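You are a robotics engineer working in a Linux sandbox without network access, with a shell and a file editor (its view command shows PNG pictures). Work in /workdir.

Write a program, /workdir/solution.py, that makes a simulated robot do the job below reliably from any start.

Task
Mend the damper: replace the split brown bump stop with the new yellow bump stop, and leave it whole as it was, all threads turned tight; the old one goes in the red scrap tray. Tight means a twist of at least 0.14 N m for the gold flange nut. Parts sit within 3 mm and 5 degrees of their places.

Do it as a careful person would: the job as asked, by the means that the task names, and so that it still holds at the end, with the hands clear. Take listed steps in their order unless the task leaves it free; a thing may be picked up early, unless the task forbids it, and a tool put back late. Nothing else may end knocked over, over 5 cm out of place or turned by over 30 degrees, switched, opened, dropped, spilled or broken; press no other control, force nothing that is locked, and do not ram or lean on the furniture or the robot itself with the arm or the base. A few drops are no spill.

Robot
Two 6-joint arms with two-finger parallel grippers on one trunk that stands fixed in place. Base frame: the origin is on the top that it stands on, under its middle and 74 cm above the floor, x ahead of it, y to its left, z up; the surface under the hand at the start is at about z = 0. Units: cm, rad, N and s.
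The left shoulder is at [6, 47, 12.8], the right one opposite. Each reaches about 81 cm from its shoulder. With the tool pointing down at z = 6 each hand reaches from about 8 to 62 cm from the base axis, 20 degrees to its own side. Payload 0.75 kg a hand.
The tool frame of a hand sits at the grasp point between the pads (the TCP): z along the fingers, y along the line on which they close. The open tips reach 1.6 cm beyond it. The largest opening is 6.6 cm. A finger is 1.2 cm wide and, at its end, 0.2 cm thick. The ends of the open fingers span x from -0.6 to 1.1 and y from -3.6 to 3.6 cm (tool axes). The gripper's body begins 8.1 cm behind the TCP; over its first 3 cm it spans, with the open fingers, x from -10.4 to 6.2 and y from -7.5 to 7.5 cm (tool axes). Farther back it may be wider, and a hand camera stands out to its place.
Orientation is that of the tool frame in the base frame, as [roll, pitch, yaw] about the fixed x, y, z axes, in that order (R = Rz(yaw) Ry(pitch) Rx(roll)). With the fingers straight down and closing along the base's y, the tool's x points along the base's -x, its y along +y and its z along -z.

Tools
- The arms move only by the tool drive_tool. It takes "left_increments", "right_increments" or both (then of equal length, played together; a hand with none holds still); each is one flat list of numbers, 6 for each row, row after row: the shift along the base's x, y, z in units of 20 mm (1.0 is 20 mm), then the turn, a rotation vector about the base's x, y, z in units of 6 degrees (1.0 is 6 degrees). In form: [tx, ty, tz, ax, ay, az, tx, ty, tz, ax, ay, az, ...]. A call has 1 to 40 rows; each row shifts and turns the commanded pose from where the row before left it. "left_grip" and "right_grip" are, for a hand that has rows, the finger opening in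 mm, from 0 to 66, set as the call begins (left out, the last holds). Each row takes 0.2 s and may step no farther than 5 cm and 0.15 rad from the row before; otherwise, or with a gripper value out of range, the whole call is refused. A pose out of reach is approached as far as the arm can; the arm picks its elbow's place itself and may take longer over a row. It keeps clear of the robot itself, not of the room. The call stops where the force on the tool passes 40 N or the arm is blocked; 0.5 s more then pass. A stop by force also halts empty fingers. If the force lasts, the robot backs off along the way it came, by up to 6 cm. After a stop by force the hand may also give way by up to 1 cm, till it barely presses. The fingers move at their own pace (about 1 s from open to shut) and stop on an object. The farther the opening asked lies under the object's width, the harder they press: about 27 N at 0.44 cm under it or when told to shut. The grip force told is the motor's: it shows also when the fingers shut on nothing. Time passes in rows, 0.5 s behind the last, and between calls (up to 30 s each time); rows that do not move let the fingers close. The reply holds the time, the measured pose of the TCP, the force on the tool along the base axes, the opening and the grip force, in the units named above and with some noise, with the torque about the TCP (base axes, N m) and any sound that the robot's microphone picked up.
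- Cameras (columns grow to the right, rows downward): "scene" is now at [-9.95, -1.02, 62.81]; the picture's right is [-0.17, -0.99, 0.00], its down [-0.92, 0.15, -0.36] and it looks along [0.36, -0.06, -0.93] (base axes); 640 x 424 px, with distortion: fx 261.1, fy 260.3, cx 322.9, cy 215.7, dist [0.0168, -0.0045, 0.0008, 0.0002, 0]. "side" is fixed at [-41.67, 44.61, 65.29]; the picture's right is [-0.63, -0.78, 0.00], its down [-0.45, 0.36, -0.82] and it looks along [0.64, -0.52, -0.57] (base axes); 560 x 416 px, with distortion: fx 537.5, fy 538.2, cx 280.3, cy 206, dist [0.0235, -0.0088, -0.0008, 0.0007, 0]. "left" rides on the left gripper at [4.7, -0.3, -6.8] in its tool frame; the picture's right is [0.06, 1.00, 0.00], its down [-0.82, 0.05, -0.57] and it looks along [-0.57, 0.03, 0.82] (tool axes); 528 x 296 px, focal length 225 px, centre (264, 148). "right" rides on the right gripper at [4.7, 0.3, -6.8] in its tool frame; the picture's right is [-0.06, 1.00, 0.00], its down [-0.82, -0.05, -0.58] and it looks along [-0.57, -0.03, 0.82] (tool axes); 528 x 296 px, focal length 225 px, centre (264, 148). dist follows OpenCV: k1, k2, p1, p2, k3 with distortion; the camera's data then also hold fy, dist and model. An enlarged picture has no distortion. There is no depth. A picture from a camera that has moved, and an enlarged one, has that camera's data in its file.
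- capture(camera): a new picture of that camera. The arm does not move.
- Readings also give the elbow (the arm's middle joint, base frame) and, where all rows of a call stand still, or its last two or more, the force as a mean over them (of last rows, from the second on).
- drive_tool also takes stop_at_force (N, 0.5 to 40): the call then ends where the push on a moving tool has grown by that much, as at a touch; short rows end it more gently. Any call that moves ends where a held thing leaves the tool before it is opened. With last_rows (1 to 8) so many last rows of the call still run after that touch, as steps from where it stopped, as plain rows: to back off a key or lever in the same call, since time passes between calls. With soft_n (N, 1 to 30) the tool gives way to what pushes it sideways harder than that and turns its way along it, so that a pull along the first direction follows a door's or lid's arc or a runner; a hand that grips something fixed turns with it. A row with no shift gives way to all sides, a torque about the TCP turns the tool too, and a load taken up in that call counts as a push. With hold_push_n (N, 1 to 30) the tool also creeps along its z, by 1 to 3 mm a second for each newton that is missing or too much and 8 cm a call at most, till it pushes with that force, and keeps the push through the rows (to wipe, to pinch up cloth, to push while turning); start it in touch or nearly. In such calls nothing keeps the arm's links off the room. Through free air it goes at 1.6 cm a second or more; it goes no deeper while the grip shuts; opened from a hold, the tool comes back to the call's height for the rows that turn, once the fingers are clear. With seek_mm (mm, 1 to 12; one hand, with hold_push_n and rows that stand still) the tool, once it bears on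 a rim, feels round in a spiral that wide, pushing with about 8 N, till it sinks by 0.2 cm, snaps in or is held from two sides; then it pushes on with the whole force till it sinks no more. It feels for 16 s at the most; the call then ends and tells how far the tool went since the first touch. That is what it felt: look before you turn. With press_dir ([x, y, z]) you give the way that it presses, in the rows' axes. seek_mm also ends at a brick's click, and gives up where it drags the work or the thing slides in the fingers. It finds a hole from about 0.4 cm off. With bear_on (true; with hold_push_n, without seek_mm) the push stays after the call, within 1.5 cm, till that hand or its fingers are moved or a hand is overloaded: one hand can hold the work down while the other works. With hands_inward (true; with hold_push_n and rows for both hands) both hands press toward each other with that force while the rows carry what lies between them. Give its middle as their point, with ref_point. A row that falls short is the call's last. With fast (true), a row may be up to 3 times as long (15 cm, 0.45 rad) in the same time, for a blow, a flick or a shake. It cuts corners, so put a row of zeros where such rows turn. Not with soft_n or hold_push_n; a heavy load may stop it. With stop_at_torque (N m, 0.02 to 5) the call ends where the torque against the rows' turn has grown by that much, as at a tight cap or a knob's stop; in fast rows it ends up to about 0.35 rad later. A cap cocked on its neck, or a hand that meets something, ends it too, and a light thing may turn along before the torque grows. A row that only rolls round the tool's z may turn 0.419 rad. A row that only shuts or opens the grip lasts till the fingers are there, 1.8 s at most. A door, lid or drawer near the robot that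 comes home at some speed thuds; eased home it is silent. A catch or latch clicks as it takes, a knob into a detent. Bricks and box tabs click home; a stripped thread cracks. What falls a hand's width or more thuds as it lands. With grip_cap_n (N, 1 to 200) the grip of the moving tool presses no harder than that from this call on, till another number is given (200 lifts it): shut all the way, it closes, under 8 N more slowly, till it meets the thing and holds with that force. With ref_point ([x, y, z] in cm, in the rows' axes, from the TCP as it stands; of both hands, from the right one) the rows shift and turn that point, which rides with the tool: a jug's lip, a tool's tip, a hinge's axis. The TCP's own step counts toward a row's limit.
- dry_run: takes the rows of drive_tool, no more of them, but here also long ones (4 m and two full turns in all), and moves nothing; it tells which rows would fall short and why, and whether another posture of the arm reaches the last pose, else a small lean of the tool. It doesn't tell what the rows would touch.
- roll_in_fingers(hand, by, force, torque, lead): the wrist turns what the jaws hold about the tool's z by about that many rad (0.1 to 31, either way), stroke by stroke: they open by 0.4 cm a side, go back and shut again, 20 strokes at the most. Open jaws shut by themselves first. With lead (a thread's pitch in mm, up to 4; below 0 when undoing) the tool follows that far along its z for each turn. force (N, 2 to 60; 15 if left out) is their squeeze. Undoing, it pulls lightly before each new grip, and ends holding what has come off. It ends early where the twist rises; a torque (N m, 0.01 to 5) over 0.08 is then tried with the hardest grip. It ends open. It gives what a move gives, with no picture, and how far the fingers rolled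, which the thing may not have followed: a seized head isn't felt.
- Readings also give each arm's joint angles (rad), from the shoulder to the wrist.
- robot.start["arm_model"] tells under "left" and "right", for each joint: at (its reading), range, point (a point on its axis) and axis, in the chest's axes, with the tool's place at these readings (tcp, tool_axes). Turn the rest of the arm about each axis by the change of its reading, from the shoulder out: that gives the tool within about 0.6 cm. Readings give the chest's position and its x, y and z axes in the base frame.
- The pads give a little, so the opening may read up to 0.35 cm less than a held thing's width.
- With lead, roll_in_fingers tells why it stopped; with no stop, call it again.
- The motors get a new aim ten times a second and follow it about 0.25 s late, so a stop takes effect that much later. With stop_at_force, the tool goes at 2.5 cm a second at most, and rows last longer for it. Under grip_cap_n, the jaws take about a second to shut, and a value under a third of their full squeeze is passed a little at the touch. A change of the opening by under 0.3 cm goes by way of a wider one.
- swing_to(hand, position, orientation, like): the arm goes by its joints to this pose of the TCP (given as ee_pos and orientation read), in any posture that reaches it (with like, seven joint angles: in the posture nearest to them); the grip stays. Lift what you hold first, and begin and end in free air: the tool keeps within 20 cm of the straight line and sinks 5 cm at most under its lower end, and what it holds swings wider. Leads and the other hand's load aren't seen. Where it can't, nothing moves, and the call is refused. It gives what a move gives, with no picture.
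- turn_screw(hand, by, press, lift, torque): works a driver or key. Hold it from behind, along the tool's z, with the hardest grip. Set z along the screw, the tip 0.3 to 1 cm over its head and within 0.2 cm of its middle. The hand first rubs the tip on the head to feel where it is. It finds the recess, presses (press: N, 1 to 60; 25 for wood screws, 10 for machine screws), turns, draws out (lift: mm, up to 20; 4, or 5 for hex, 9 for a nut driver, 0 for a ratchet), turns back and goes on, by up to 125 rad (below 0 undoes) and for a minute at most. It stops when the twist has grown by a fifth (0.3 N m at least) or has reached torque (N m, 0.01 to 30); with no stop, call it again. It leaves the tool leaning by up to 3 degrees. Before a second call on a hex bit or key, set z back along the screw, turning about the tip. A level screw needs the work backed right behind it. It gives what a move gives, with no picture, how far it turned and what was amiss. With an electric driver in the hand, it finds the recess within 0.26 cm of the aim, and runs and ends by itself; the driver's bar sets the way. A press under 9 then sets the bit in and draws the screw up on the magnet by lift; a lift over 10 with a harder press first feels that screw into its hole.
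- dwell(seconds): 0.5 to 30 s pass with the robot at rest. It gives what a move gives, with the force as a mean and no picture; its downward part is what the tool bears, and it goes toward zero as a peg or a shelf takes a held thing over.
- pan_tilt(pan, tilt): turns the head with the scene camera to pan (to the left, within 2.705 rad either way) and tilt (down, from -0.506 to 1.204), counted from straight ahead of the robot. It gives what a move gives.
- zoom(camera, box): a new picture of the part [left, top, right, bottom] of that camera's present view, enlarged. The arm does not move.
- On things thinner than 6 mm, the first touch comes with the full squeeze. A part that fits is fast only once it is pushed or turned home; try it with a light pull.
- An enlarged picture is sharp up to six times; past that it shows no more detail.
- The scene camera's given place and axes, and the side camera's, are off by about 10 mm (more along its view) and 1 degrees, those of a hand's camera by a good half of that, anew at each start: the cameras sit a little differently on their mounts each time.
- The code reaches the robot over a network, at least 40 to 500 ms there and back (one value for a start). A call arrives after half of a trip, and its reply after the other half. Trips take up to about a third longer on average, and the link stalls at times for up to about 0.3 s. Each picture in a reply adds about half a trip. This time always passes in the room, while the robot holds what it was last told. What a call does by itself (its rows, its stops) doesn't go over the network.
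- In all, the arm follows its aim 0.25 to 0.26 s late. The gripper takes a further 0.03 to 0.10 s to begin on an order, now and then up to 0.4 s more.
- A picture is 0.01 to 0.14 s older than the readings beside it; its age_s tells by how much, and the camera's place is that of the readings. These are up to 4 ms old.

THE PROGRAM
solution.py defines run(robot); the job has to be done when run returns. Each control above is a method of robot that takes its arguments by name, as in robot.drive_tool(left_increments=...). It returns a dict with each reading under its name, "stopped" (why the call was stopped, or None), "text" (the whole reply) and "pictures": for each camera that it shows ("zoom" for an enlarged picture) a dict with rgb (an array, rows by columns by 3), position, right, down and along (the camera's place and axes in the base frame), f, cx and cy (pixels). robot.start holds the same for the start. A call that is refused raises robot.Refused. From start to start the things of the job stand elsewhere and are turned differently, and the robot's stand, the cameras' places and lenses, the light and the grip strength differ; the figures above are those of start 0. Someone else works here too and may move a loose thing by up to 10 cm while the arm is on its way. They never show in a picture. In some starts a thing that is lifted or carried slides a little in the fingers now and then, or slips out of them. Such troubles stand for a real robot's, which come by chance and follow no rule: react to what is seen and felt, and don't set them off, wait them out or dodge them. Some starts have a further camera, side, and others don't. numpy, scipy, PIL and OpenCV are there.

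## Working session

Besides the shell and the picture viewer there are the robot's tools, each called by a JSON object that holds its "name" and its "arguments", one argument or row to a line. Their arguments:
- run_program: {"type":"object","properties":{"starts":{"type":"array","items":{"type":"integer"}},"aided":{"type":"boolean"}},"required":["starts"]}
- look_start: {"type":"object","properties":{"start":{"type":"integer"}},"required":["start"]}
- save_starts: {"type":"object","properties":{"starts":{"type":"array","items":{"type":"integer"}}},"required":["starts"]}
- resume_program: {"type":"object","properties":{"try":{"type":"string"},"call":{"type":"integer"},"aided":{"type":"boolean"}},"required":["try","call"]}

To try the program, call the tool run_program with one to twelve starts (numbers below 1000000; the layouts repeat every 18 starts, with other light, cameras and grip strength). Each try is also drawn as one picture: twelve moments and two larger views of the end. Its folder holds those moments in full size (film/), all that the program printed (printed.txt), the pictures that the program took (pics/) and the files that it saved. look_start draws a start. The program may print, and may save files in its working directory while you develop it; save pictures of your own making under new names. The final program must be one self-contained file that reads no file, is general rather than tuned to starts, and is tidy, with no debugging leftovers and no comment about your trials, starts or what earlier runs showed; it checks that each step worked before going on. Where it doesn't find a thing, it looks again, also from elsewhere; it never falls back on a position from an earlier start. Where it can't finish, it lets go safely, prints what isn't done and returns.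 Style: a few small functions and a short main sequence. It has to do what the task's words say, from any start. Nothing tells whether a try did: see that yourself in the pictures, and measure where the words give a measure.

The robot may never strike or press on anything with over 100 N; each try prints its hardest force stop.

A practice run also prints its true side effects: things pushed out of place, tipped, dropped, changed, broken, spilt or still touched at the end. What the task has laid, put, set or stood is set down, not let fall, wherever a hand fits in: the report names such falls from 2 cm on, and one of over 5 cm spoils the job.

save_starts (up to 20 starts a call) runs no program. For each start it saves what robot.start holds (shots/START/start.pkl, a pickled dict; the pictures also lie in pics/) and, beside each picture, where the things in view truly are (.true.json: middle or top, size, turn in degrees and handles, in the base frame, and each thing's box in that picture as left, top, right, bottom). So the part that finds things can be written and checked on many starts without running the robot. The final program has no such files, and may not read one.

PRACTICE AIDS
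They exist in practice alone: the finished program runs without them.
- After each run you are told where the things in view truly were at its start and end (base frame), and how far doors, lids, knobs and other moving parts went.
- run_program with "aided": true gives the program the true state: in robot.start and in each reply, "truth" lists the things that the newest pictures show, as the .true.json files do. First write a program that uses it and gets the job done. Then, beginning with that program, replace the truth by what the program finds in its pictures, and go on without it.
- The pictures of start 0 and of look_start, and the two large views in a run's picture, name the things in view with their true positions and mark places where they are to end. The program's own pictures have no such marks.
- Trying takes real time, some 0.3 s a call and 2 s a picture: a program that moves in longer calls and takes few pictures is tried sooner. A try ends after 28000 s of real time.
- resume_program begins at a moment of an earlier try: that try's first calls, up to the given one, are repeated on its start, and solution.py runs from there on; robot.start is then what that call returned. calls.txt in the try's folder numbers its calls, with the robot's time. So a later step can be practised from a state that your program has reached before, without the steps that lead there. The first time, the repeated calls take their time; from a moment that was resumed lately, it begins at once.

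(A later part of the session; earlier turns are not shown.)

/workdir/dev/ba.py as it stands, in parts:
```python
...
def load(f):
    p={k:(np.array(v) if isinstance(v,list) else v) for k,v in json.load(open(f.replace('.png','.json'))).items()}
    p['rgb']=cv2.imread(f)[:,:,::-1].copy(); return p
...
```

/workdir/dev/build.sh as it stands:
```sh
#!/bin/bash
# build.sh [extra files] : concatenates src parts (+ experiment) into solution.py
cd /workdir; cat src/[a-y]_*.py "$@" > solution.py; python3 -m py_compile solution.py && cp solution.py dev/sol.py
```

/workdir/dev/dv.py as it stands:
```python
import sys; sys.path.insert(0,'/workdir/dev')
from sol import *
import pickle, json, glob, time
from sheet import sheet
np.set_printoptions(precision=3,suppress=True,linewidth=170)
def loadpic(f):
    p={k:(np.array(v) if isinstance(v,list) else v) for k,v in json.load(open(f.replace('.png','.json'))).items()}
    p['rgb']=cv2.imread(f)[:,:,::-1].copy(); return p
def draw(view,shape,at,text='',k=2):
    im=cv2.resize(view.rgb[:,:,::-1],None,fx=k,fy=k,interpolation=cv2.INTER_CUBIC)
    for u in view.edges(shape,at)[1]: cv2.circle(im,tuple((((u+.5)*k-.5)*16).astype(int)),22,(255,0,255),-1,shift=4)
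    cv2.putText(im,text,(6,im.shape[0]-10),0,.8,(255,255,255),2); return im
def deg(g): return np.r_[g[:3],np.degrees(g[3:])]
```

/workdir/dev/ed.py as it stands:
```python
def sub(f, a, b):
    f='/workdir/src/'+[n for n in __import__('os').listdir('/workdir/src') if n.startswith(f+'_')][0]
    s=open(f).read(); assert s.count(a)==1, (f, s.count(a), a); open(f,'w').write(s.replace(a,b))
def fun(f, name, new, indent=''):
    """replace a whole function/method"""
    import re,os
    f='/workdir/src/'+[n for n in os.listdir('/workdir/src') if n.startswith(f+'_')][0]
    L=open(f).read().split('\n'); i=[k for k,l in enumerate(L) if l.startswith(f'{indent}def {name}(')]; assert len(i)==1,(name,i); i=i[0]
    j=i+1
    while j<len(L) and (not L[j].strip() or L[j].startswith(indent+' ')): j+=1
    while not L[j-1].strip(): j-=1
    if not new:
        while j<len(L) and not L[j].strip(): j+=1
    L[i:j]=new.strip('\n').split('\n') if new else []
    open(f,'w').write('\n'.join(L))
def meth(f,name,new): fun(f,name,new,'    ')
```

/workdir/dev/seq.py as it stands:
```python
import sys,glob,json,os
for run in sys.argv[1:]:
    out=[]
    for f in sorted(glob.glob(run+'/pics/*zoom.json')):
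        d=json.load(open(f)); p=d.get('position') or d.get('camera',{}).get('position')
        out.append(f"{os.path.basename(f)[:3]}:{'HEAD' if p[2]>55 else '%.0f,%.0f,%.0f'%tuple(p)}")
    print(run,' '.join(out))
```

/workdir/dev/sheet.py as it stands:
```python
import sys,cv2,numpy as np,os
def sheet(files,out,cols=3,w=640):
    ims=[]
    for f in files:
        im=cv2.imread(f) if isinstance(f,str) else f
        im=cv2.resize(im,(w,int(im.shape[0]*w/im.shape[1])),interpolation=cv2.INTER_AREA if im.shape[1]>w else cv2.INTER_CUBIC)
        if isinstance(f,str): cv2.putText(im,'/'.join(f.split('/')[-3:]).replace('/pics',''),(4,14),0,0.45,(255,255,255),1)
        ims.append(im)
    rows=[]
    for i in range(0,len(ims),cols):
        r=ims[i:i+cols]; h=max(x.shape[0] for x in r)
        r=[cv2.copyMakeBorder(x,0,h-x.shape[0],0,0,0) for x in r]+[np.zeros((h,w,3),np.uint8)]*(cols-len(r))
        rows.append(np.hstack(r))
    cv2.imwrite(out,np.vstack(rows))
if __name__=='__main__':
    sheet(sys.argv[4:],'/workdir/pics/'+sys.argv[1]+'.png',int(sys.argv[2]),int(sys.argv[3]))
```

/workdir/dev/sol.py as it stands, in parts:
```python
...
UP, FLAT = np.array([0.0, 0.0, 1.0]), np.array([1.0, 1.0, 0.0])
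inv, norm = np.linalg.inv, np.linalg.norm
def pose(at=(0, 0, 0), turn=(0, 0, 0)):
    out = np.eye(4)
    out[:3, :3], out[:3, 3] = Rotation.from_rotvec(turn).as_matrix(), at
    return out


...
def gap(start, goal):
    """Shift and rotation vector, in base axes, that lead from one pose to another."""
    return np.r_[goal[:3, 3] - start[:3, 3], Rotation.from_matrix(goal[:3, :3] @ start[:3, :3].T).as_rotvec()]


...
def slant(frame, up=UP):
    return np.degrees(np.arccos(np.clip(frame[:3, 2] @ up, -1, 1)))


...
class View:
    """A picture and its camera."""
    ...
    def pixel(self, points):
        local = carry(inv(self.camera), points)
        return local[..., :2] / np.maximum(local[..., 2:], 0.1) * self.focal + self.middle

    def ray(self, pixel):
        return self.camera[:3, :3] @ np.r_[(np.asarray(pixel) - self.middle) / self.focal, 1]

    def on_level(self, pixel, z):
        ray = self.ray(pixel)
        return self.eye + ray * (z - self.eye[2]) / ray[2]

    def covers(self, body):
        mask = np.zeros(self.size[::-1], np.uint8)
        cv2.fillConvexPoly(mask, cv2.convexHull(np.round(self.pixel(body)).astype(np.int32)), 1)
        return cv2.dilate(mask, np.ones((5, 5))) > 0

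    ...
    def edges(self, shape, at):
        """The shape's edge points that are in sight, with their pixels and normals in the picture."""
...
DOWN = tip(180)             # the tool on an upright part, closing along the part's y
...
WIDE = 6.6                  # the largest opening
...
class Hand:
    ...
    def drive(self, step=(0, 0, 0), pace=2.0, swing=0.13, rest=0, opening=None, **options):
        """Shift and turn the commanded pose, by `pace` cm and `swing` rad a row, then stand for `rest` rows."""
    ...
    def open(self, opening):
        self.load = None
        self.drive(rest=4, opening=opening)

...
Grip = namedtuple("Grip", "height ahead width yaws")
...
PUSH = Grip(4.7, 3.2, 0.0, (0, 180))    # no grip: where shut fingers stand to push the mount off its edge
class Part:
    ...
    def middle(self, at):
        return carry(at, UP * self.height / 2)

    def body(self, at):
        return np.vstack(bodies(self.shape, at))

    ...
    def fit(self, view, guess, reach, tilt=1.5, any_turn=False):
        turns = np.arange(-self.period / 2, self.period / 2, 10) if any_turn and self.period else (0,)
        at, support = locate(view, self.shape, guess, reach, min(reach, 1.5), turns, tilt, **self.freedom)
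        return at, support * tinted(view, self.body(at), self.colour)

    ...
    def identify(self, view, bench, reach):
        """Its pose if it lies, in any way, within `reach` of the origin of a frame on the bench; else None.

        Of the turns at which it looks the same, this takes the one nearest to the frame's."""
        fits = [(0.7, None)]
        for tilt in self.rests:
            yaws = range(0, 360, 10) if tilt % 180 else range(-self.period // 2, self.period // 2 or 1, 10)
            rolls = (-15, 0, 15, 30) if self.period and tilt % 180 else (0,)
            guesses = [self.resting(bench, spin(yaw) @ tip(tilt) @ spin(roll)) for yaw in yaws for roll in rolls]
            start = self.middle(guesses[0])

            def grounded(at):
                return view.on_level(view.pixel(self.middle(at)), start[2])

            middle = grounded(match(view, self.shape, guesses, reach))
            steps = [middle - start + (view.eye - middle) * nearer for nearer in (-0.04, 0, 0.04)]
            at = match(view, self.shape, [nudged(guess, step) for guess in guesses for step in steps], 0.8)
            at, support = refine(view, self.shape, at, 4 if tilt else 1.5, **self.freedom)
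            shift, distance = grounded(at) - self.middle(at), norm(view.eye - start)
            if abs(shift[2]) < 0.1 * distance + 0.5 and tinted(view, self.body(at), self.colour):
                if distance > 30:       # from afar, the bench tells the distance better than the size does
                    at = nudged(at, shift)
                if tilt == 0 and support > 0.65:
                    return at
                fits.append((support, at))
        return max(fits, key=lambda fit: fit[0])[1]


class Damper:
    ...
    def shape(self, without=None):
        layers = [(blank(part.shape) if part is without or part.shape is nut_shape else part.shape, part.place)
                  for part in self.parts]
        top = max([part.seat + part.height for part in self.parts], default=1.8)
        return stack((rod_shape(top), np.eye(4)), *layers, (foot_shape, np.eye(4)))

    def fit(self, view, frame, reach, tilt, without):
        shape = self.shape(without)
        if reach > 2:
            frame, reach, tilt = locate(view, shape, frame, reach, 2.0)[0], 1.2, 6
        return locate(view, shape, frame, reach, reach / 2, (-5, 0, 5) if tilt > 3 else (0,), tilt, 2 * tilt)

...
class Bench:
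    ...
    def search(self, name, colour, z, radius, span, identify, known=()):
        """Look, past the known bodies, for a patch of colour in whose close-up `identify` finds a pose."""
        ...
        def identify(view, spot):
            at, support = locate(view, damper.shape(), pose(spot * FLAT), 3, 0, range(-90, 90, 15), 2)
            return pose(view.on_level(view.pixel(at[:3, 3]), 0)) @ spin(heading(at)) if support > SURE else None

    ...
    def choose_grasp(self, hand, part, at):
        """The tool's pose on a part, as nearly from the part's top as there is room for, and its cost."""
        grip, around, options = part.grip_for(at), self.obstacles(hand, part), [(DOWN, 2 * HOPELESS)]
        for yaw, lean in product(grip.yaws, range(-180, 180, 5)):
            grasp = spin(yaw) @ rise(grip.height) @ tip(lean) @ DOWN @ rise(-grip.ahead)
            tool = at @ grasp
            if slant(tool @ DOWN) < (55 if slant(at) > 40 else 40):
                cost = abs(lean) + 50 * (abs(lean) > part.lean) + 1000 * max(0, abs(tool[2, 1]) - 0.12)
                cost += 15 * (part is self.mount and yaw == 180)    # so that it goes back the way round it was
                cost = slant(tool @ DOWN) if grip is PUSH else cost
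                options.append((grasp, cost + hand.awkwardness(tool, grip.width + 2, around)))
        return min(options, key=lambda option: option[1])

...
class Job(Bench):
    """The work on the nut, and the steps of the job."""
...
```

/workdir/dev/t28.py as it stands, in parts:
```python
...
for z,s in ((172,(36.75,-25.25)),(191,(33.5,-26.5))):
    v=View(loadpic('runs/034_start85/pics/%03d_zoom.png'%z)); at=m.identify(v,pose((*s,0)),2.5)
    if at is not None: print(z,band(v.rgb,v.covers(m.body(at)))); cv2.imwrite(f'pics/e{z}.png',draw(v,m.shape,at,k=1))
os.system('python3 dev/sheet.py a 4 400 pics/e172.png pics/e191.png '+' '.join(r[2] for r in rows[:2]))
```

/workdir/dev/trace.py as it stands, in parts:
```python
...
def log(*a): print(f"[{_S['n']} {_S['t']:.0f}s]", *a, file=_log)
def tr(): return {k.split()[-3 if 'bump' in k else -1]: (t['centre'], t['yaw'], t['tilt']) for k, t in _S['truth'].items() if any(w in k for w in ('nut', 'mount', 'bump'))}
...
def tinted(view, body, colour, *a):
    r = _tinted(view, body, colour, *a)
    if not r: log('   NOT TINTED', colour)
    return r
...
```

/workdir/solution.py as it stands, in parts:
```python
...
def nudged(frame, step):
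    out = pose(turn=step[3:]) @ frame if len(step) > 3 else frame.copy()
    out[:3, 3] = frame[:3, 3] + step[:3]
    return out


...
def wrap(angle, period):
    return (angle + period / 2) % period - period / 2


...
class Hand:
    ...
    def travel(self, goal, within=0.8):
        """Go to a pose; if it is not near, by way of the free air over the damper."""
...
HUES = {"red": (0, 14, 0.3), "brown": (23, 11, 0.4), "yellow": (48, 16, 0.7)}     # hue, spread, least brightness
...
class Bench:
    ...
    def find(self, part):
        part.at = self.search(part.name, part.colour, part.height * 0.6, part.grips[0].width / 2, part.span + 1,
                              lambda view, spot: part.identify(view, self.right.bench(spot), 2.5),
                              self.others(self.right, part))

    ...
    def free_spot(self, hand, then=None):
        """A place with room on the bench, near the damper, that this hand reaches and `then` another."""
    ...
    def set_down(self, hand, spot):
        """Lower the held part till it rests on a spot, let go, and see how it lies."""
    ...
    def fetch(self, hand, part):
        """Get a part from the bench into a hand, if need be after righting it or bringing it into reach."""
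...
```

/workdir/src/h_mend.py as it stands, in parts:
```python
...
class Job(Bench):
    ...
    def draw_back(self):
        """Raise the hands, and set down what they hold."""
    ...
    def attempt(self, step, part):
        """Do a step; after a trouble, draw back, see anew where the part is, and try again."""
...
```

View /workdir/pics/a.png

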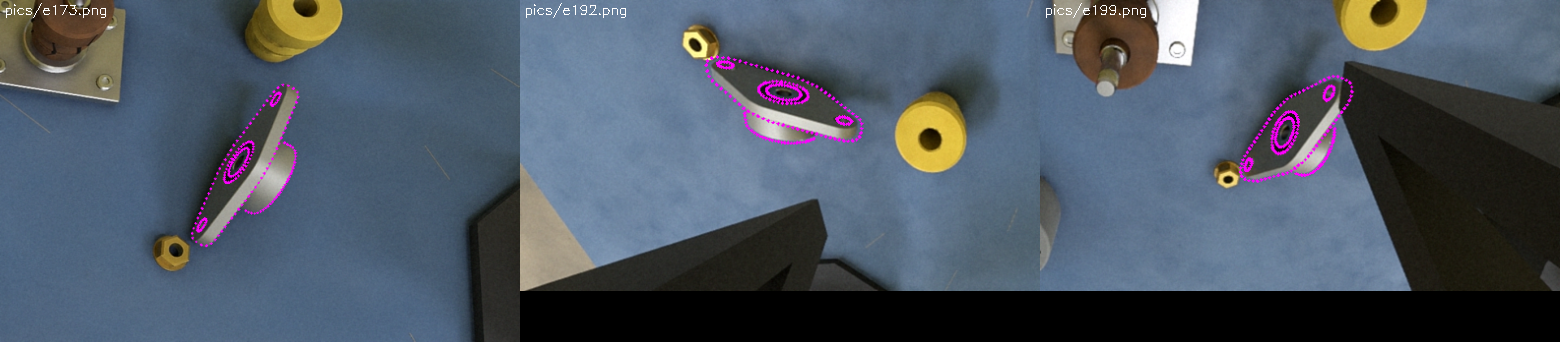

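```bash
cd /workdir && python3 dev/sheet.py a 3 500 pics/e172.png runs/034_start85/pics/191_zoom.png runs/032_start54/fit_045.jpg
```

```text
(no output)
```

View /workdir/pics/a.png

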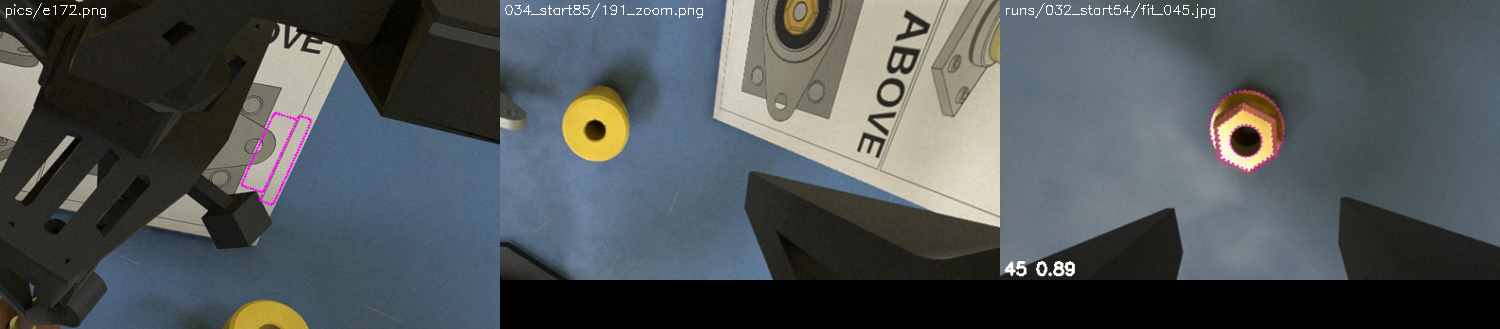

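```bash
cd /workdir && python3 - <<'E'
import sys
sys.path.insert(0,'dev')
from ed import sub
sub('e','''def share(mask, outer, inner=0.0):
''','''def lies_apart(view, body):
    """Whether mostly blue bench or red tray shows right around a body, as it does not on the leaflet."""
    inside = view.covers(body)
    around = (cv2.dilate(inside.astype(np.uint8), np.ones((13, 13))) > 0) & ~inside & ~view.hidden
    red, green, blue = view.rgb[around].T
    return np.sum((blue > 1.05 * red) | (red > 1.6 * green)) > 0.6 * np.sum(around)


def share(mask, outer, inner=0.0):
''')
sub('f','''                fits.append((support, at))
''','''                fits.append((support * lies_apart(view, self.body(at)), at))
''')
E
dev/build.sh; cat > dev/t29.py <<'E'
from dv import *
from multiprocessing import Pool
class R: start=pickle.load(open(sorted(glob.glob('shots/*/start.pkl'))[0],'rb')); Refused=Exception
m=Job(R).mount
def one(f):
    v=View(loadpic(f)); spot=v.on_level(v.size/2,1.44); out=[]
    for d in ((0,0),(1.5,1.5),(-1.5,-1.5)):
        at=m.identify(v,pose(spot*FLAT+(*d,0)),2.5)
        if at is not None: out.append((m.middle(at)[:2].round(1),round(slant(at))))
    return f[-12:-9],spot[:2].round(1),out
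fs=[f for f in sorted(glob.glob('runs/034_start85/pics/*zoom.png')) if 170<int(f[-12:-9])<335]
with Pool(4) as p: res=p.map(one,fs)
print(len(res))
for k,s,o in res:
    if o or norm(s-(11.5,-22.5))<3: print(k,s,len(o),o[:1])
E
time python3 dev/t29.py
```

```text
101
173 [ 12.4 -23.6] 3 [(array([ 11.9, -22.9]), 97)]
181 [ 12.4 -23.6] 3 [(array([ 11.9, -22.9]), 97)]
192 [ 10.5 -24.8] 2 [(array([ 12. , -22.1]), 99)]
193 [  5.7 -25.9] 1 [(array([ 12. , -22.1]), 99)]
199 [ 10.7 -21.6] 3 [(array([ 12., -21.]), 99)]
212 [30.7 -1. ] 1 [(array([35.5, -3.6]), 0)]
230 [21.1 -6.3] 2 [(array([ 19.7, -10.6]), 94)]
231 [  9.5 -35.5] 1 [(array([ 10.4, -30.3]), 95)]
254 [18.3 -1.4] 1 [(array([18.7, -5.1]), 97)]
258 [ 12.1 -23.6] 3 [(array([ 11.9, -22.9]), 97)]
265 [ 12.4 -23.6] 3 [(array([ 11.9, -22.9]), 97)]
277 [ 10.4 -24.7] 2 [(array([ 12., -22.]), 99)]
284 [ 10.4 -21.4] 3 [(array([ 12., -21.]), 100)]
293 [15.8 27.8] 1 [(array([14.6, 22. ]), 98)]
297 [30.7 -1.2] 1 [(array([35.5, -3.5]), 0)]
314 [21.1 -6.6] 1 [(array([21.8, -9.7]), 93)]
315 [  9.5 -35.8] 2 [(array([ 10.4, -30.3]), 95)]
real	3m56.591s
user	7m28.395s
sys	0m12.434s
```

```bash
cd /workdir && cat > dev/t30.py <<'E'
from dv import *
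import os,sol
class R: start=pickle.load(open(sorted(glob.glob('shots/*/start.pkl'))[0],'rb')); Refused=Exception
m=Job(R).mount; ims=[]
_r=sol.refine; last=[]
def rr(*a,**k):
    o=_r(*a,**k); last.append(o); return o
sol.refine=rr
for z in (173,192,199,212,230,231,254,293,314):
    v=View(loadpic('runs/034_start85/pics/%03d_zoom.png'%z)); spot=v.on_level(v.size/2,1.44)
    for d in ((0,0),(1.5,1.5),(-1.5,-1.5)):
        last.clear(); at=m.identify(v,pose(spot*FLAT+(*d,0)),2.5)
        if at is not None:
            a,s=min(last,key=lambda o:norm(gap(o[0],at)[3:])); n=len(v.edges(m.shape,at)[0])
            print(z,round(s,2),'points',n,'dz',(m.middle(a)-m.middle(at))[2].round(1))
            if z>200: f=f'pics/e{z}.png'; cv2.imwrite(f,draw(v,m.shape,at,f'{s:.2f}',k=1)); ims.append(f)
            break
os.system('python3 dev/sheet.py a 3 460 '+' '.join(ims))
E
python3 dev/t30.py
```

```text
173 0.98 points 214 dz 0.1
192 0.97 points 209 dz -1.9
199 0.82 points 204 dz -1.8
212 0.66 points 193 dz -0.3
230 0.77 points 108 dz -0.4
231 0.92 points 197 dz 2.7
254 0.73 points 110 dz -3.6
293 0.71 points 116 dz -3.0
314 0.81 points 110 dz -2.2
```

View /workdir/pics/a.png

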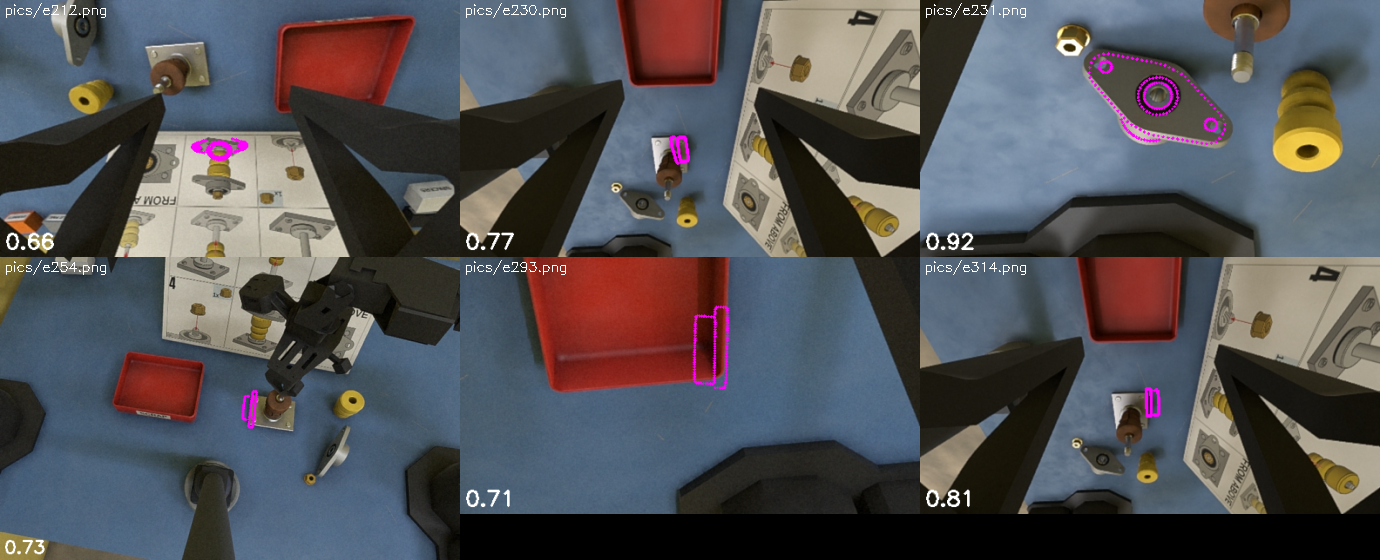

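```bash
cd /workdir && cat > dev/t31.py <<'E'
from dv import *
import re,os
rows=[]
for run in sorted(glob.glob('runs/0[23][0-9]_start*')):
    if run<'runs/025' or not os.path.exists(run+'/trace.txt'): continue
    for l in open(run+'/trace.txt'):
        if (m:=re.search(r'fit(\d+) mount (\d\.\d+)',l)) and float(m.group(2))>0.72:
            f=f'{run}/fit_{int(m.group(1)):03d}.jpg'; im=cv2.imread(f)[:,:,::-1].copy(); i=im.astype(int)
            mag=(i[...,0]-i[...,1]>40)&(i[...,2]-i[...,1]>40); pts=np.argwhere(mag)[:,::-1]
            if len(pts)<10: continue
            mask=np.zeros(im.shape[:2],np.uint8); cv2.fillConvexPoly(mask,cv2.convexHull(pts.astype(np.int32)),1)
            sat=cv2.cvtColor(im.astype(np.float32),cv2.COLOR_RGB2HSV)[...,1][(mask>0)&~(cv2.dilate(mag.astype(np.uint8),np.ones((3,3)))>0)]
            rows.append((round(np.mean(sat<.42),2),f))
rows.sort(); print(len(rows),rows[:4],np.percentile([r[0] for r in rows],[1,10,50]))
E
python3 dev/t31.py
```

```text
1063 [(np.float64(0.37), 'runs/029_start30/fit_131.jpg'), (np.float64(0.44), 'runs/032_start61/fit_118.jpg'), (np.float64(0.46), 'runs/029_start30/fit_091.jpg'), (np.float64(0.46), 'runs/029_start30/fit_092.jpg')] [0.509 0.8   0.94 ]
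```

```bash
cd /workdir && python3 - <<'E'
import sys
sys.path.insert(0,'dev')
from ed import sub
sub('e','''    if colour not in HUES:
        return True
    hue, saturation, _ = cv2.split(cv2.cvtColor(view.rgb.astype(np.float32), cv2.COLOR_RGB2HSV))
    fits = (abs(wrap(hue - HUES[colour][0], 360)) < 1.5 * HUES[colour][1]) & (saturation > 0.42)
''','''    hue, saturation, _ = cv2.split(cv2.cvtColor(view.rgb.astype(np.float32), cv2.COLOR_RGB2HSV))
    fits = saturation < 0.42
    if colour in HUES:
        fits = ~fits & (abs(wrap(hue - HUES[colour][0], 360)) < 1.5 * HUES[colour][1])
''')
sub('g','''        """Cameras to search with: the head's first, then each hand's from several places."""
        yield self.head
''','''        """Cameras to search with: the head's, with the hands out of its way, then each hand's from several places."""
''')
sub('g','''                            
''','') if False else None
E
grep -n "look_around" -A9 src/h_mend.py | head -14
cat > dev/e23.py <<'E'

# ---- experiment: go on from a moment at which the nut and the mount are off
def _run(robot):
    start = dict(robot.dwell(seconds=.5)); start['pictures'] = {c: robot.capture(camera=c)['pictures'][c] for c in ('scene', 'left', 'right')}
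    robot.start = start
    job = Job(robot); job.damper.parts = [job.old]
    log('=== STATE', tr())
    job.attempt(job.look_around, job.new); job.find(job.nut)
    ok = job.attempt(job.lay_aside, job.mount); log('=== RESULT', ok, tr()); print(ok)
    job.draw_back()
E
dev/build.sh dev/trace.py dev/e23.py; sed -n 128,142p runs/034_start85/calls.txt | tr '\n' ';'
```

```text
138:    def look_around(self, part):
139-        for hand in (self.left, self.right):
140-            hand.calibrate()
141-        self.find_damper()
142-        self.right.go_home()
143-        self.backdrop = things_behind(self.head.look(MIDDLE, 32), MIDDLE[0] + 8)
144-        self.find_tray()
145-        self.find(part)
146-
147-    def lay_aside(self, part):
--
210:                if tried and step != self.look_around:
211-                    self.damper.recheck(self.right, part)
212-                step(part)
128 199.3 s zoom;129 200.9 s drive_tool;130 202.1 s drive_tool;131 202.9 s drive_tool;132 205.9 s drive_tool;133 206.8 s drive_tool;134 209.5 s drive_tool;135 211.2 s drive_tool;136 214.1 s drive_tool;137 215.1 s drive_tool;138 215.3 s zoom;139 219.1 s drive_tool;140 219.3 s zoom;141 220.7 s zoom;142 221.0 s zoom;
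```

{"name": "resume_program", "arguments": {
  "try": "runs/034_start85",
  "call": 135,
  "aided": true
}}

```text
start 85: the program ran to its end; ended at 354 s after 106 calls; force stops 0; side effects: none; picture: runs/035_start85/film.png
truly, at the start (base frame, cm): yellow bump stop middle [21.1, -24.4, 2.8], turned 105.0 degrees; top mount middle [18.0, -10.0, 9.2], turned -90.0 degrees; gold flange nut middle [18.0, -10.0, 10.9], turned -90.0 degrees; split brown bump stop middle [18.0, -10.0, 4.6], turned -90.0 degrees; scrap top [19.5, 14.0, 0.4], turned -90.0 degrees; carton of spacers middle [50.5, 42.0, 2.1], turned -83.0 degrees; carton of gaiters middle [59.0, 44.0, 1.5], turned -87.0 degrees; carton of split pins middle [59.0, -52.0, 1.5], turned -94.0 degrees; carton of bushes middle [59.5, 33.0, 1.8], turned -92.0 degrees; carton of grommets middle [58.0, -63.5, 1.8], turned -85.0 degrees; leaflet middle [40.7, -5.1, 13.3], turned -93.0 degrees
truly, at the end (base frame, cm): yellow bump stop middle [21.1, -24.4, 2.8], turned 105.0 degrees; top mount middle [2.5, -26.0, 1.2], turned -107.0 degrees; gold flange nut middle [5.4, -18.5, 0.6], turned 148.0 degrees; split brown bump stop middle [18.0, -10.0, 4.6], turned -92.0 degrees; scrap top [19.5, 14.0, 0.4], turned -90.0 degrees; red scrap tray middle [19.5, 14.0, 1.8], turned -90.0 degrees; leaflet middle [40.7, -5.1, 13.3], turned -93.0 degrees; carton of spacers middle [50.5, 42.0, 2.1], turned -83.0 degrees; carton of bushes middle [59.5, 33.0, 1.8], turned -92.0 degrees; carton of gaiters middle [59.0, 44.0, 1.5], turned -87.0 degrees
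True
```

```bash
cd /workdir && grep -v "NOT TINTED" runs/035_start85/trace.txt | sed -n '/> lay_aside/,$p' | sed -E "s/\{.*('mount': \([^)]*\)).*\}/\1/" | cut -c1-170 | head -42; python3 dev/seq.py runs/035_start85
```

```text
[22 227s] > lay_aside mount
[22 227s] > fetch right mount
[24 227s]    fit10 mount 0.25 [33.22 15.12  2.3 ] h0 s4
[24 227s]    fit11 mount 0.62 [37.34 18.89  0.77] h157 s99
[24 227s]    fit12 mount 0.28 [34.5  13.6   3.01] h161 s176
[25 227s]    fit13 mount 0.32 [ 36.6  -22.23   0.13] h-13 s3
[25 227s]    fit14 mount 0.67 [ 31.81 -23.47   5.32] h-170 s96
[25 227s]    fit15 mount 0.37 [ 35.13 -22.09  -0.67] h-129 s177
[26 227s]    fit16 mount 0.39 [ 12.6  -23.03  -5.09] h60 s3
[26 227s]    fit17 mount 0.96 [ 11.7  -20.19   2.09] h2 s98
[26 227s]    fit18 mount 0.41 [ 11.76 -21.11   0.6 ] h-120 s178
[26 227s]    find mount [ 11.47 -19.95   2.76] h2 s98 'mount': ([10.8, -22.7, 2.5], -22.0, 98)
[26 227s]    choose_grasp right mount  [  9.   -23.87   5.13 -18.   -10.25  67.28] 28
[26 227s]    choose_grasp left mount  [  10.    -22.08    4.37  -28.2   -45.96 -111.98] 66
[26 227s] > approach right mount
[27 238s]    choose_grasp right mount  [  9.   -23.87   5.13 -18.   -10.25  67.28] 28
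[30 243s]    fit19 mount 0.34 [ 10.92 -20.15  -1.44] h54 s4
[30 243s]    fit20 mount 0.93 [ 10.64 -19.47   2.87] h10 s101
[30 243s]    fit21 mount 0.36 [ 12.14 -20.69   1.88] h-99 s176
[30 243s]    survey right mount   [ 10.64 -19.47   2.87] h10 s101 'mount': ([10.8, -22.7, 2.5], -22.0, 98)
[30 243s]    choose_grasp right mount  [  8.24 -23.58   4.98 -16.52 -13.5   68.56] 25
[32 246s]    fit22 mount 0.86 [-0.19 -0.    0.02 -0.42 -0.24 -0.01]
[34 247s]    fit23 mount 0.92 [-0.14 -0.15 -0.02 -0.    0.05  0.12]
[36 249s]    fit24 mount 0.98 [-0.11 -0.14 -0.01  0.54 -0.03  0.46]
[37 250s] > push_over right mount
[41 258s]    fit25 mount 0.35 [  9.58 -16.62   0.33] h-86 s4
[41 258s]    fit26 mount 0.92 [ 12.89 -16.5    2.72] h12 s100
[41 258s]    fit27 mount 0.36 [ 11.89 -16.48   1.01] h-113 s177
[41 258s]    survey right mount   [ 12.89 -16.5    2.72] h12 s100 'mount': ([12.6, -19.5, 2.5], -33.0, 97)
[41 258s]    choose_grasp right mount  [ 10.03 -20.19   5.04  -9.8   -5.72  57.54] 12
[41 258s]    choose_grasp left mount  [  11.11  -18.69    4.48  -30.91  -31.76 -120.72] 1322
[41 258s] > approach right mount
[42 262s]    choose_grasp right mount  [ 10.03 -20.19   5.04  -9.8   -5.72  57.54] 12
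[44 263s]    fit28 mount 0.40 [ 13.08 -16.87   0.05] h56 s3
[44 263s]    fit29 mount 0.90 [ 13.07 -16.53   2.89] h21 s100
[44 263s]    fit30 mount 0.35 [ 12.52 -16.21   0.03] h-106 s177
[44 263s]    survey right mount   [ 13.07 -16.53   2.89] h21 s100 'mount': ([12.6, -19.5, 2.5], -33.0, 97)
[44 263s]    choose_grasp right mount  [ 10.38 -20.32   5.25  -7.23  -4.08  58.61] 9
[46 266s]    fit31 mount 0.88 [ 0.06 -0.18  0.03 -0.56 -0.95 -0.42]
[48 268s]    fit32 mount 0.90 [-0.22 -0.09 -0.05 -0.25 -0.48 -0.11]
[50 269s]    fit33 mount 0.98 [-0.23 -0.09  0.    0.82  0.17  0.49]
[51 271s] > push_over right mount
runs/035_start85 171:22,23,33 173:22,-23,33 174:HEAD 175:HEAD 178:11,-10,29 181:10,-9,29 183:HEAD 184:HEAD 185:HEAD 186:HEAD 187:HEAD 188:HEAD 189:HEAD 190:HEAD 191:HEAD 192:HEAD 197:2,-26,20 199:1,-26,18 201:2,-27,15 203:3,-27,13 209:6,-22,19 212:4,-22,21 215:6,-23,20 217:6,-24,17 219:6,-24,13 224:9,-19,20 230:6,-21,20 232:7,-22,19 234:7,-22,16 236:8,-22,13 242:11,-17,20 247:13,-22,18 250:13,-21,17 253:14,-20,14 255:14,-20,11 259:HEAD 264:-5,-23,17 266:-5,-23,11 274:-6,-23,13
```

```bash
cd /workdir && grep -v -E "NOT TINTED|fit[0-9]" runs/035_start85/trace.txt | sed -n '/\[51 /,$p' | sed -E "s/\{.*('mount': \([^)]*\)).*\}/\1/" | cut -c1-150 | grep -E "push_over|survey|close_on|TROUBLE|STOP|SOUND"; P=runs/035_start85/pics; python3 dev/sheet.py a 4 400 $P/203_zoom.png $P/209_zoom.png $P/236_zoom.png $P/242_zoom.png
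```

```text
[51 271s] > push_over right mount
[55 279s]    survey right mount   [ 15.22 -13.47   2.85] h24 s105 'mount': ([14.6, -16.4, 2.5], -31.0, 97)
[60 286s]    survey right mount   [ 14.89 -13.4    3.05] h24 s100 'mount': ([14.6, -16.4, 2.5], -31.0, 97)
[67 294s] > push_over right mount
[71 302s]    survey right mount   [ 15.7  -12.61   0.93] h82 s3 'mount': ([15.7, -14.3, 2.0], -10.0, 0)
[76 308s]    survey right mount   [ 15.67 -12.86   1.22] h81 s3 'mount': ([15.7, -14.3, 2.0], -10.0, 0)
[86 318s]    close_on mount  4.77 21.7 [-0.22 -0.02 -2.53 -0.39 10.28  0.01]
[101 343s]    survey right mount   [  1.72 -24.33   0.12] h-14 s3 'mount': ([2.5, -26.0, 1.2], -107.0, 0)
```

View /workdir/pics/a.png

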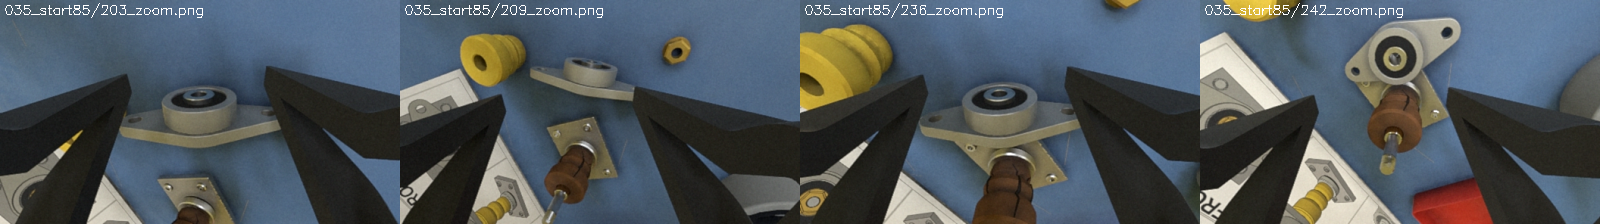

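```bash
cd /workdir && python3 - <<'E'
import sys
sys.path.insert(0,'dev')
from ed import sub
sub('f','PUSH = Grip(4.7, 3.2, 0.0, (0, 180))','PUSH = Grip(4.7, 2.2, 0.0, (0, 180))')
sub('g','''        hand.drive(away * 6, pace=0.4)
        hand.drive(UP * 9, opening=WIDE)
''','''        hand.drive(away * 6 + UP * 4.5, pace=0.4)     # along the way that its rim has to go, or it would only slide
        hand.drive(UP * 6, opening=WIDE)
''')
E
dev/build.sh dev/trace.py dev/e23.py
```

```text
(no output)
```

{"name": "resume_program", "arguments": {
  "try": "runs/034_start85",
  "call": 135,
  "aided": true
}}

```text
start 85: the program ran to its end; ended at 444 s after 149 calls; force stops 0; side effects: none; picture: runs/036_start85/film.png
truly, at the start (base frame, cm): yellow bump stop middle [21.1, -24.4, 2.8], turned 105.0 degrees; top mount middle [18.0, -10.0, 9.2], turned -90.0 degrees; gold flange nut middle [18.0, -10.0, 10.9], turned -90.0 degrees; split brown bump stop middle [18.0, -10.0, 4.6], turned -90.0 degrees; scrap top [19.5, 14.0, 0.4], turned -90.0 degrees; carton of spacers middle [50.5, 42.0, 2.1], turned -83.0 degrees; carton of gaiters middle [59.0, 44.0, 1.5], turned -87.0 degrees; carton of split pins middle [59.0, -52.0, 1.5], turned -94.0 degrees; carton of bushes middle [59.5, 33.0, 1.8], turned -92.0 degrees; carton of grommets middle [58.0, -63.5, 1.8], turned -85.0 degrees; leaflet middle [40.7, -5.1, 13.3], turned -93.0 degrees
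truly, at the end (base frame, cm): yellow bump stop middle [21.1, -24.4, 2.8], turned 105.0 degrees; top mount middle [1.0, -24.8, 1.2], turned -2.0 degrees; gold flange nut middle [5.3, -18.5, 0.6], turned 147.0 degrees; split brown bump stop middle [18.0, -10.0, 4.6], turned -92.0 degrees; scrap top [19.5, 14.0, 0.4], turned -90.0 degrees; red scrap tray middle [19.5, 14.0, 1.8], turned -90.0 degrees; leaflet middle [40.7, -5.1, 13.3], turned -93.0 degrees; carton of spacers middle [50.5, 42.0, 2.1], turned -83.0 degrees; carton of bushes middle [59.5, 33.0, 1.8], turned -92.0 degrees; carton of gaiters middle [59.0, 44.0, 1.5], turned -87.0 degrees
lay_aside: the mount is not where it should be
lay_aside: the mount is not where it should be
lay_aside: the mount is not where it should be
True
```

```bash
cd /workdir; grep -v -E "NOT TINTED" runs/036_start85/trace.txt | sed -n '/> push_over/,$p' | sed -E "s/\{.*('mount': \([^)]*\)).*\}/\1/" | cut -c1-150 | grep -v -E "choose_|TROUBLE in (fetch|lay)" | head -70; python3 dev/seq.py runs/036_start85
```

```text
[113 387s] > push_over right mount
[117 395s]    fit76 mount 0.99 [ 11.62 -18.51  -0.  ] h-93 s3
[117 395s]    survey right mount   [ 11.62 -18.51  -0.  ] h-93 s3 'mount': ([11.8, -20.0, 1.2], -6.0, 0)
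[117 395s] > approach right mount
[123 404s]    fit77 mount 1.00 [ 11.73 -18.43   0.23] h-94 s3
[123 404s]    survey right mount   [ 11.73 -18.43   0.23] h-94 s3 'mount': ([11.8, -20.0, 1.2], -6.0, 0)
[125 405s]    fit78 mount 1.00 [-0.03 -0.04 -0.03  0.43  0.1   0.07]
[127 407s]    fit79 mount 0.99 [-0.24 -0.1  -0.04  0.17  0.13  0.34]
[129 408s]    fit80 mount 1.00 [-0.16 -0.11 -0.01  0.13  0.17  0.19]
[131 412s]    close_on mount  4.77 22.1 [ -0.13  -0.06  -2.59   8.04   0.24 179.7 ]
[132 412s]    free_spot right [  0.   -23.5    0.06]
[132 412s] > set_down right 
[136 418s]    fit81 mount 0.99 [-0.19 -0.01 -0.08  0.1   0.11  0.21]
[136 418s]    check_load  True [  -0.15    0.13   -2.67   -7.86   -0.04 -179.75]
[138 421s]    fit82 mount 0.99 [-0.02  0.01 -0.02  0.16 -0.02  0.03]
[138 421s]    check_load  True [  -0.14    0.15   -2.69   -7.61   -0.07 -179.74]
[139 424s]    press  1.8 z 3.95 [-0.5  0.8  0.2] [-18.98 -14.69   2.58   0.35   0.02 -90.91]
[140 426s]    press  1.03 z 2.92 [ 1.5 -0.7  6.5] [-19.06 -14.61   1.55   0.45   0.3  -90.8 ]
[141 429s]    press  0.01 z 2.91 [ 0.5 -1.4  6. ] [-19.07 -14.62   1.54   0.4    0.34 -90.91]
[144 433s]    fit83 mount 0.99 [  0.1  -23.09   0.25] h-90 s3
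[144 433s]    survey right mount   [  0.1  -23.09   0.25] h-90 s3 'mount': ([1.0, -24.8, 1.2], -2.0, 0)
[144 433s] === RESULT True 'mount': ([1.0, -24.8, 1.2], -2.0, 0)
[144 433s] > draw_back 
runs/036_start85 171:22,23,33 173:22,-23,33 174:HEAD 175:HEAD 178:11,-10,29 180:10,-9,29 183:HEAD 184:HEAD 185:HEAD 186:HEAD 187:HEAD 188:HEAD 189:HEAD 190:HEAD 191:HEAD 192:HEAD 198:7,-16,19 204:8,-23,19 213:10,-9,24 215:15,-13,24 217:HEAD 218:HEAD 219:HEAD 220:HEAD 226:7,-16,19 231:8,-25,17 240:10,-9,24 243:15,-13,24 245:HEAD 246:HEAD 247:HEAD 248:HEAD 254:7,-16,19 259:8,-27,16 268:10,-9,24 270:15,-13,24 272:HEAD 273:HEAD 274:HEAD 275:HEAD 281:7,-16,19 283:7,-16,17 285:8,-17,14 287:9,-18,11 293:11,-13,19 299:10,-25,18 301:10,-25,17 303:10,-25,13 305:10,-25,10 308:HEAD 313:-1,-29,17 315:-1,-29,12 321:-1,-30,14
```

```bash
cd /workdir && grep -v -E "NOT TINTED" runs/036_start85/trace.txt | sed -n '/> lay_aside/,/draw_back/p' | sed -E "s/\{.*('mount': \([^)]*\)).*\}/\1/" | cut -c1-150 | grep -v -E "TROUBLE in (fetch|lay|appr)" | sed -n 9,26p; grep -E "survey right|TROUBLE in survey" runs/036_start85/trace.txt | cut -c1-90; P=runs/036_start85/pics; python3 dev/sheet.py a 4 400 $P/198_zoom.png $P/204_zoom.png $P/254_zoom.png $P/259_zoom.png $P/281_zoom.png $P/287_zoom.png $P/293_zoom.png
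```

```text
[26 227s]    fit16 mount 0.29 [ 12.83 -23.39  -5.34] h58 s3
[26 227s]    fit17 mount 0.96 [ 11.7  -20.21   2.08] h2 s98
[26 227s]    fit18 mount 0.41 [ 12.35 -21.85  -1.19] h-119 s177
[26 227s]    find mount [ 11.47 -19.97   2.74] h2 s98 'mount': ([10.8, -22.7, 2.5], -22.0, 98)
[26 227s]    choose_grasp right mount  [   9.37  -23.87    4.15    6.6   -23.34 -111.49] 30
[26 227s]    choose_grasp left mount  [   9.99  -22.82    3.64  -28.16  -46.02 -111.99] 67
[26 227s] > approach right mount
[27 238s]    choose_grasp right mount  [   9.37  -23.87    4.15    6.6   -23.34 -111.49] 30
[31 245s]    fit19 mount 0.70 [ 11.76 -18.83   1.13] h52 s3
[31 245s]    survey right mount   [ 11.76 -18.83   1.13] h52 s3 'mount': ([10.8, -22.7, 2.5], -22.0, 98)
[31 245s]    choose_grasp right mount  [ 11.62 -18.89   3.72  -0.05  -3.51  51.87] 31
[36 252s]    fit20 mount 0.20 [ 0.97  0.38 -0.8   0.12 -0.17  1.65]
[36 252s] > draw_back 
[46 270s] > lay_aside mount
[46 270s] > fetch right mount
[49 274s]    fit27 mount 0.28 [35.9  16.4  -2.73] h1 s3
[49 274s]    fit28 mount 0.62 [37.39 18.89  0.68] h157 s99
[49 274s]    fit29 mount 0.37 [35.38 12.88 -0.37] h178 s177
[31 245s]    survey right mount   [ 11.76 -18.83   1.13] h52 s3 {'yellow': ([21.1, -24.4, 
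[56 290s]    survey right mount   [ 10.86 -18.69   0.31] h77 s3 {'yellow': ([21.1, -24.4, 
[81 335s]    survey right mount   [ 10.9  -18.72   0.17] h77 s3 {'yellow': ([21.1, -24.4, 
[106 380s]    survey right mount   [ 10.62 -20.08   2.57] h8 s99 {'yellow': ([21.1, -24.4,
[117 395s]    survey right mount   [ 11.62 -18.51  -0.  ] h-93 s3 {'yellow': ([21.1, -24.4
[123 404s]    survey right mount   [ 11.73 -18.43   0.23] h-94 s3 {'yellow': ([21.1, -24.4
[144 433s]    survey right mount   [  0.1  -23.09   0.25] h-90 s3 {'yellow': ([21.1, -24.4
```

View /workdir/pics/a.png

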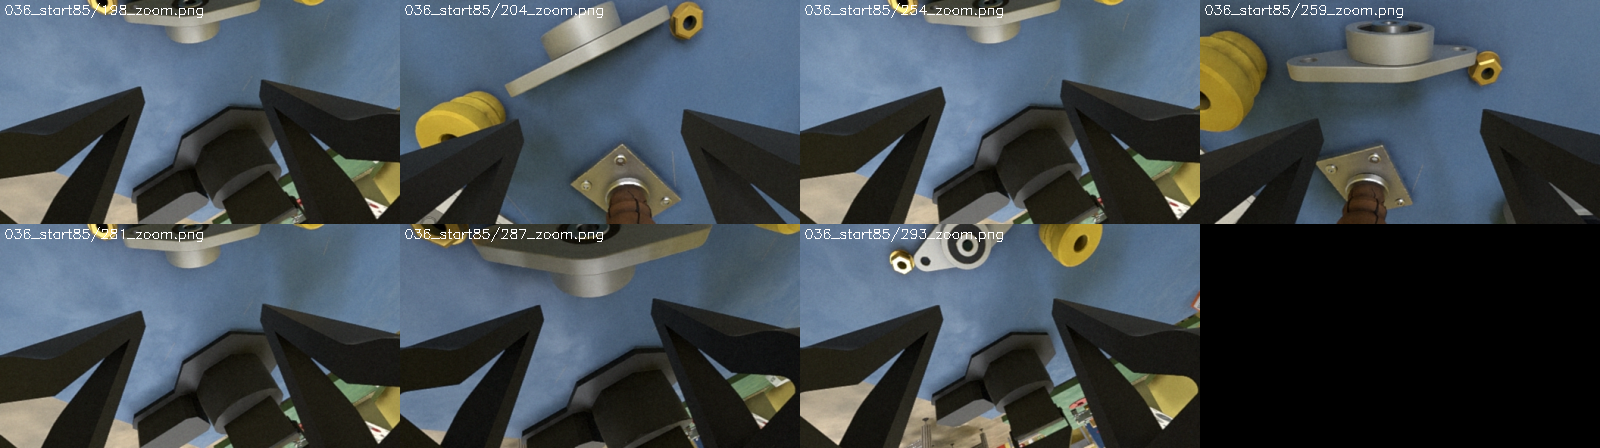

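```bash
cd /workdir && python3 - <<'E'
import sys
sys.path.insert(0,'dev')
from ed import sub
sub('g','''                cost = slant(tool @ DOWN) if grip is PUSH else cost
''','''                if grip is PUSH:
                    cost = slant(tool @ DOWN) + 100 * (lean < 0)    # from this side the camera faces the part
''')
sub('c','''    def ray(self, pixel):
''','''    def shows(self, point):
        return np.all(np.abs(self.pixel(point) - self.size / 2) < self.size / 2)

    def ray(self, pixel):
''')
sub('f','''            if abs(shift[2]) < 0.1 * distance + 0.5 and tinted(view, self.body(at), self.colour):
''','''            on_bench = abs(shift[2]) < 0.1 * distance + 0.5
            if on_bench and view.shows(self.middle(at)) and tinted(view, self.body(at), self.colour):
''')
E
dev/build.sh dev/trace.py dev/e23.py
```

```text
(no output)
```

{"name": "resume_program", "arguments": {
  "try": "runs/034_start85",
  "call": 135,
  "aided": true
}}

```text
start 85: the program ran to its end; ended at 305 s after 72 calls; force stops 0; side effects: none; picture: runs/037_start85/film.png
truly, at the start (base frame, cm): yellow bump stop middle [21.1, -24.4, 2.8], turned 105.0 degrees; top mount middle [18.0, -10.0, 9.2], turned -90.0 degrees; gold flange nut middle [18.0, -10.0, 10.9], turned -90.0 degrees; split brown bump stop middle [18.0, -10.0, 4.6], turned -90.0 degrees; scrap top [19.5, 14.0, 0.4], turned -90.0 degrees; carton of spacers middle [50.5, 42.0, 2.1], turned -83.0 degrees; carton of gaiters middle [59.0, 44.0, 1.5], turned -87.0 degrees; carton of split pins middle [59.0, -52.0, 1.5], turned -94.0 degrees; carton of bushes middle [59.5, 33.0, 1.8], turned -92.0 degrees; carton of grommets middle [58.0, -63.5, 1.8], turned -85.0 degrees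; leaflet middle [40.7, -5.1, 13.3], turned -93.0 degrees
truly, at the end (base frame, cm): yellow bump stop middle [21.1, -24.4, 2.8], turned 105.0 degrees; top mount middle [1.0, -24.9, 1.2], turned -2.0 degrees; gold flange nut middle [5.3, -18.5, 0.6], turned 147.0 degrees; split brown bump stop middle [18.0, -10.0, 4.6], turned -92.0 degrees; scrap top [19.5, 14.0, 0.4], turned -90.0 degrees; red scrap tray middle [19.5, 14.0, 1.8], turned -90.0 degrees; leaflet middle [40.7, -5.1, 13.3], turned -93.0 degrees; carton of spacers middle [50.5, 42.0, 2.1], turned -83.0 degrees; carton of bushes middle [59.5, 33.0, 1.8], turned -92.0 degrees; carton of gaiters middle [59.0, 44.0, 1.5], turned -87.0 degrees
True
```

```bash
cd /workdir && cat > dev/e24.py <<'E'

# ---- experiment: go on from a moment at which the brown stop stands on the bench
def _run(robot):
    start = dict(robot.dwell(seconds=.5)); start['pictures'] = {c: robot.capture(camera=c)['pictures'][c] for c in ('scene', 'left', 'right')}
    robot.start = start
    job = Job(robot); job.damper.parts = []
    job.attempt(job.look_around, job.new)
    def step(part):
        job.fetch(job.left, part); job.left.travel(nudged(job.left.tool, UP * 6)); job.set_down(job.left, job.free_spot(job.left))
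    ok = job.attempt(step, job.old); log('=== RESULT', ok, tr()); print(ok)
    job.draw_back()
E
dev/build.sh dev/trace.py dev/e24.py
```

```text
(no output)
```

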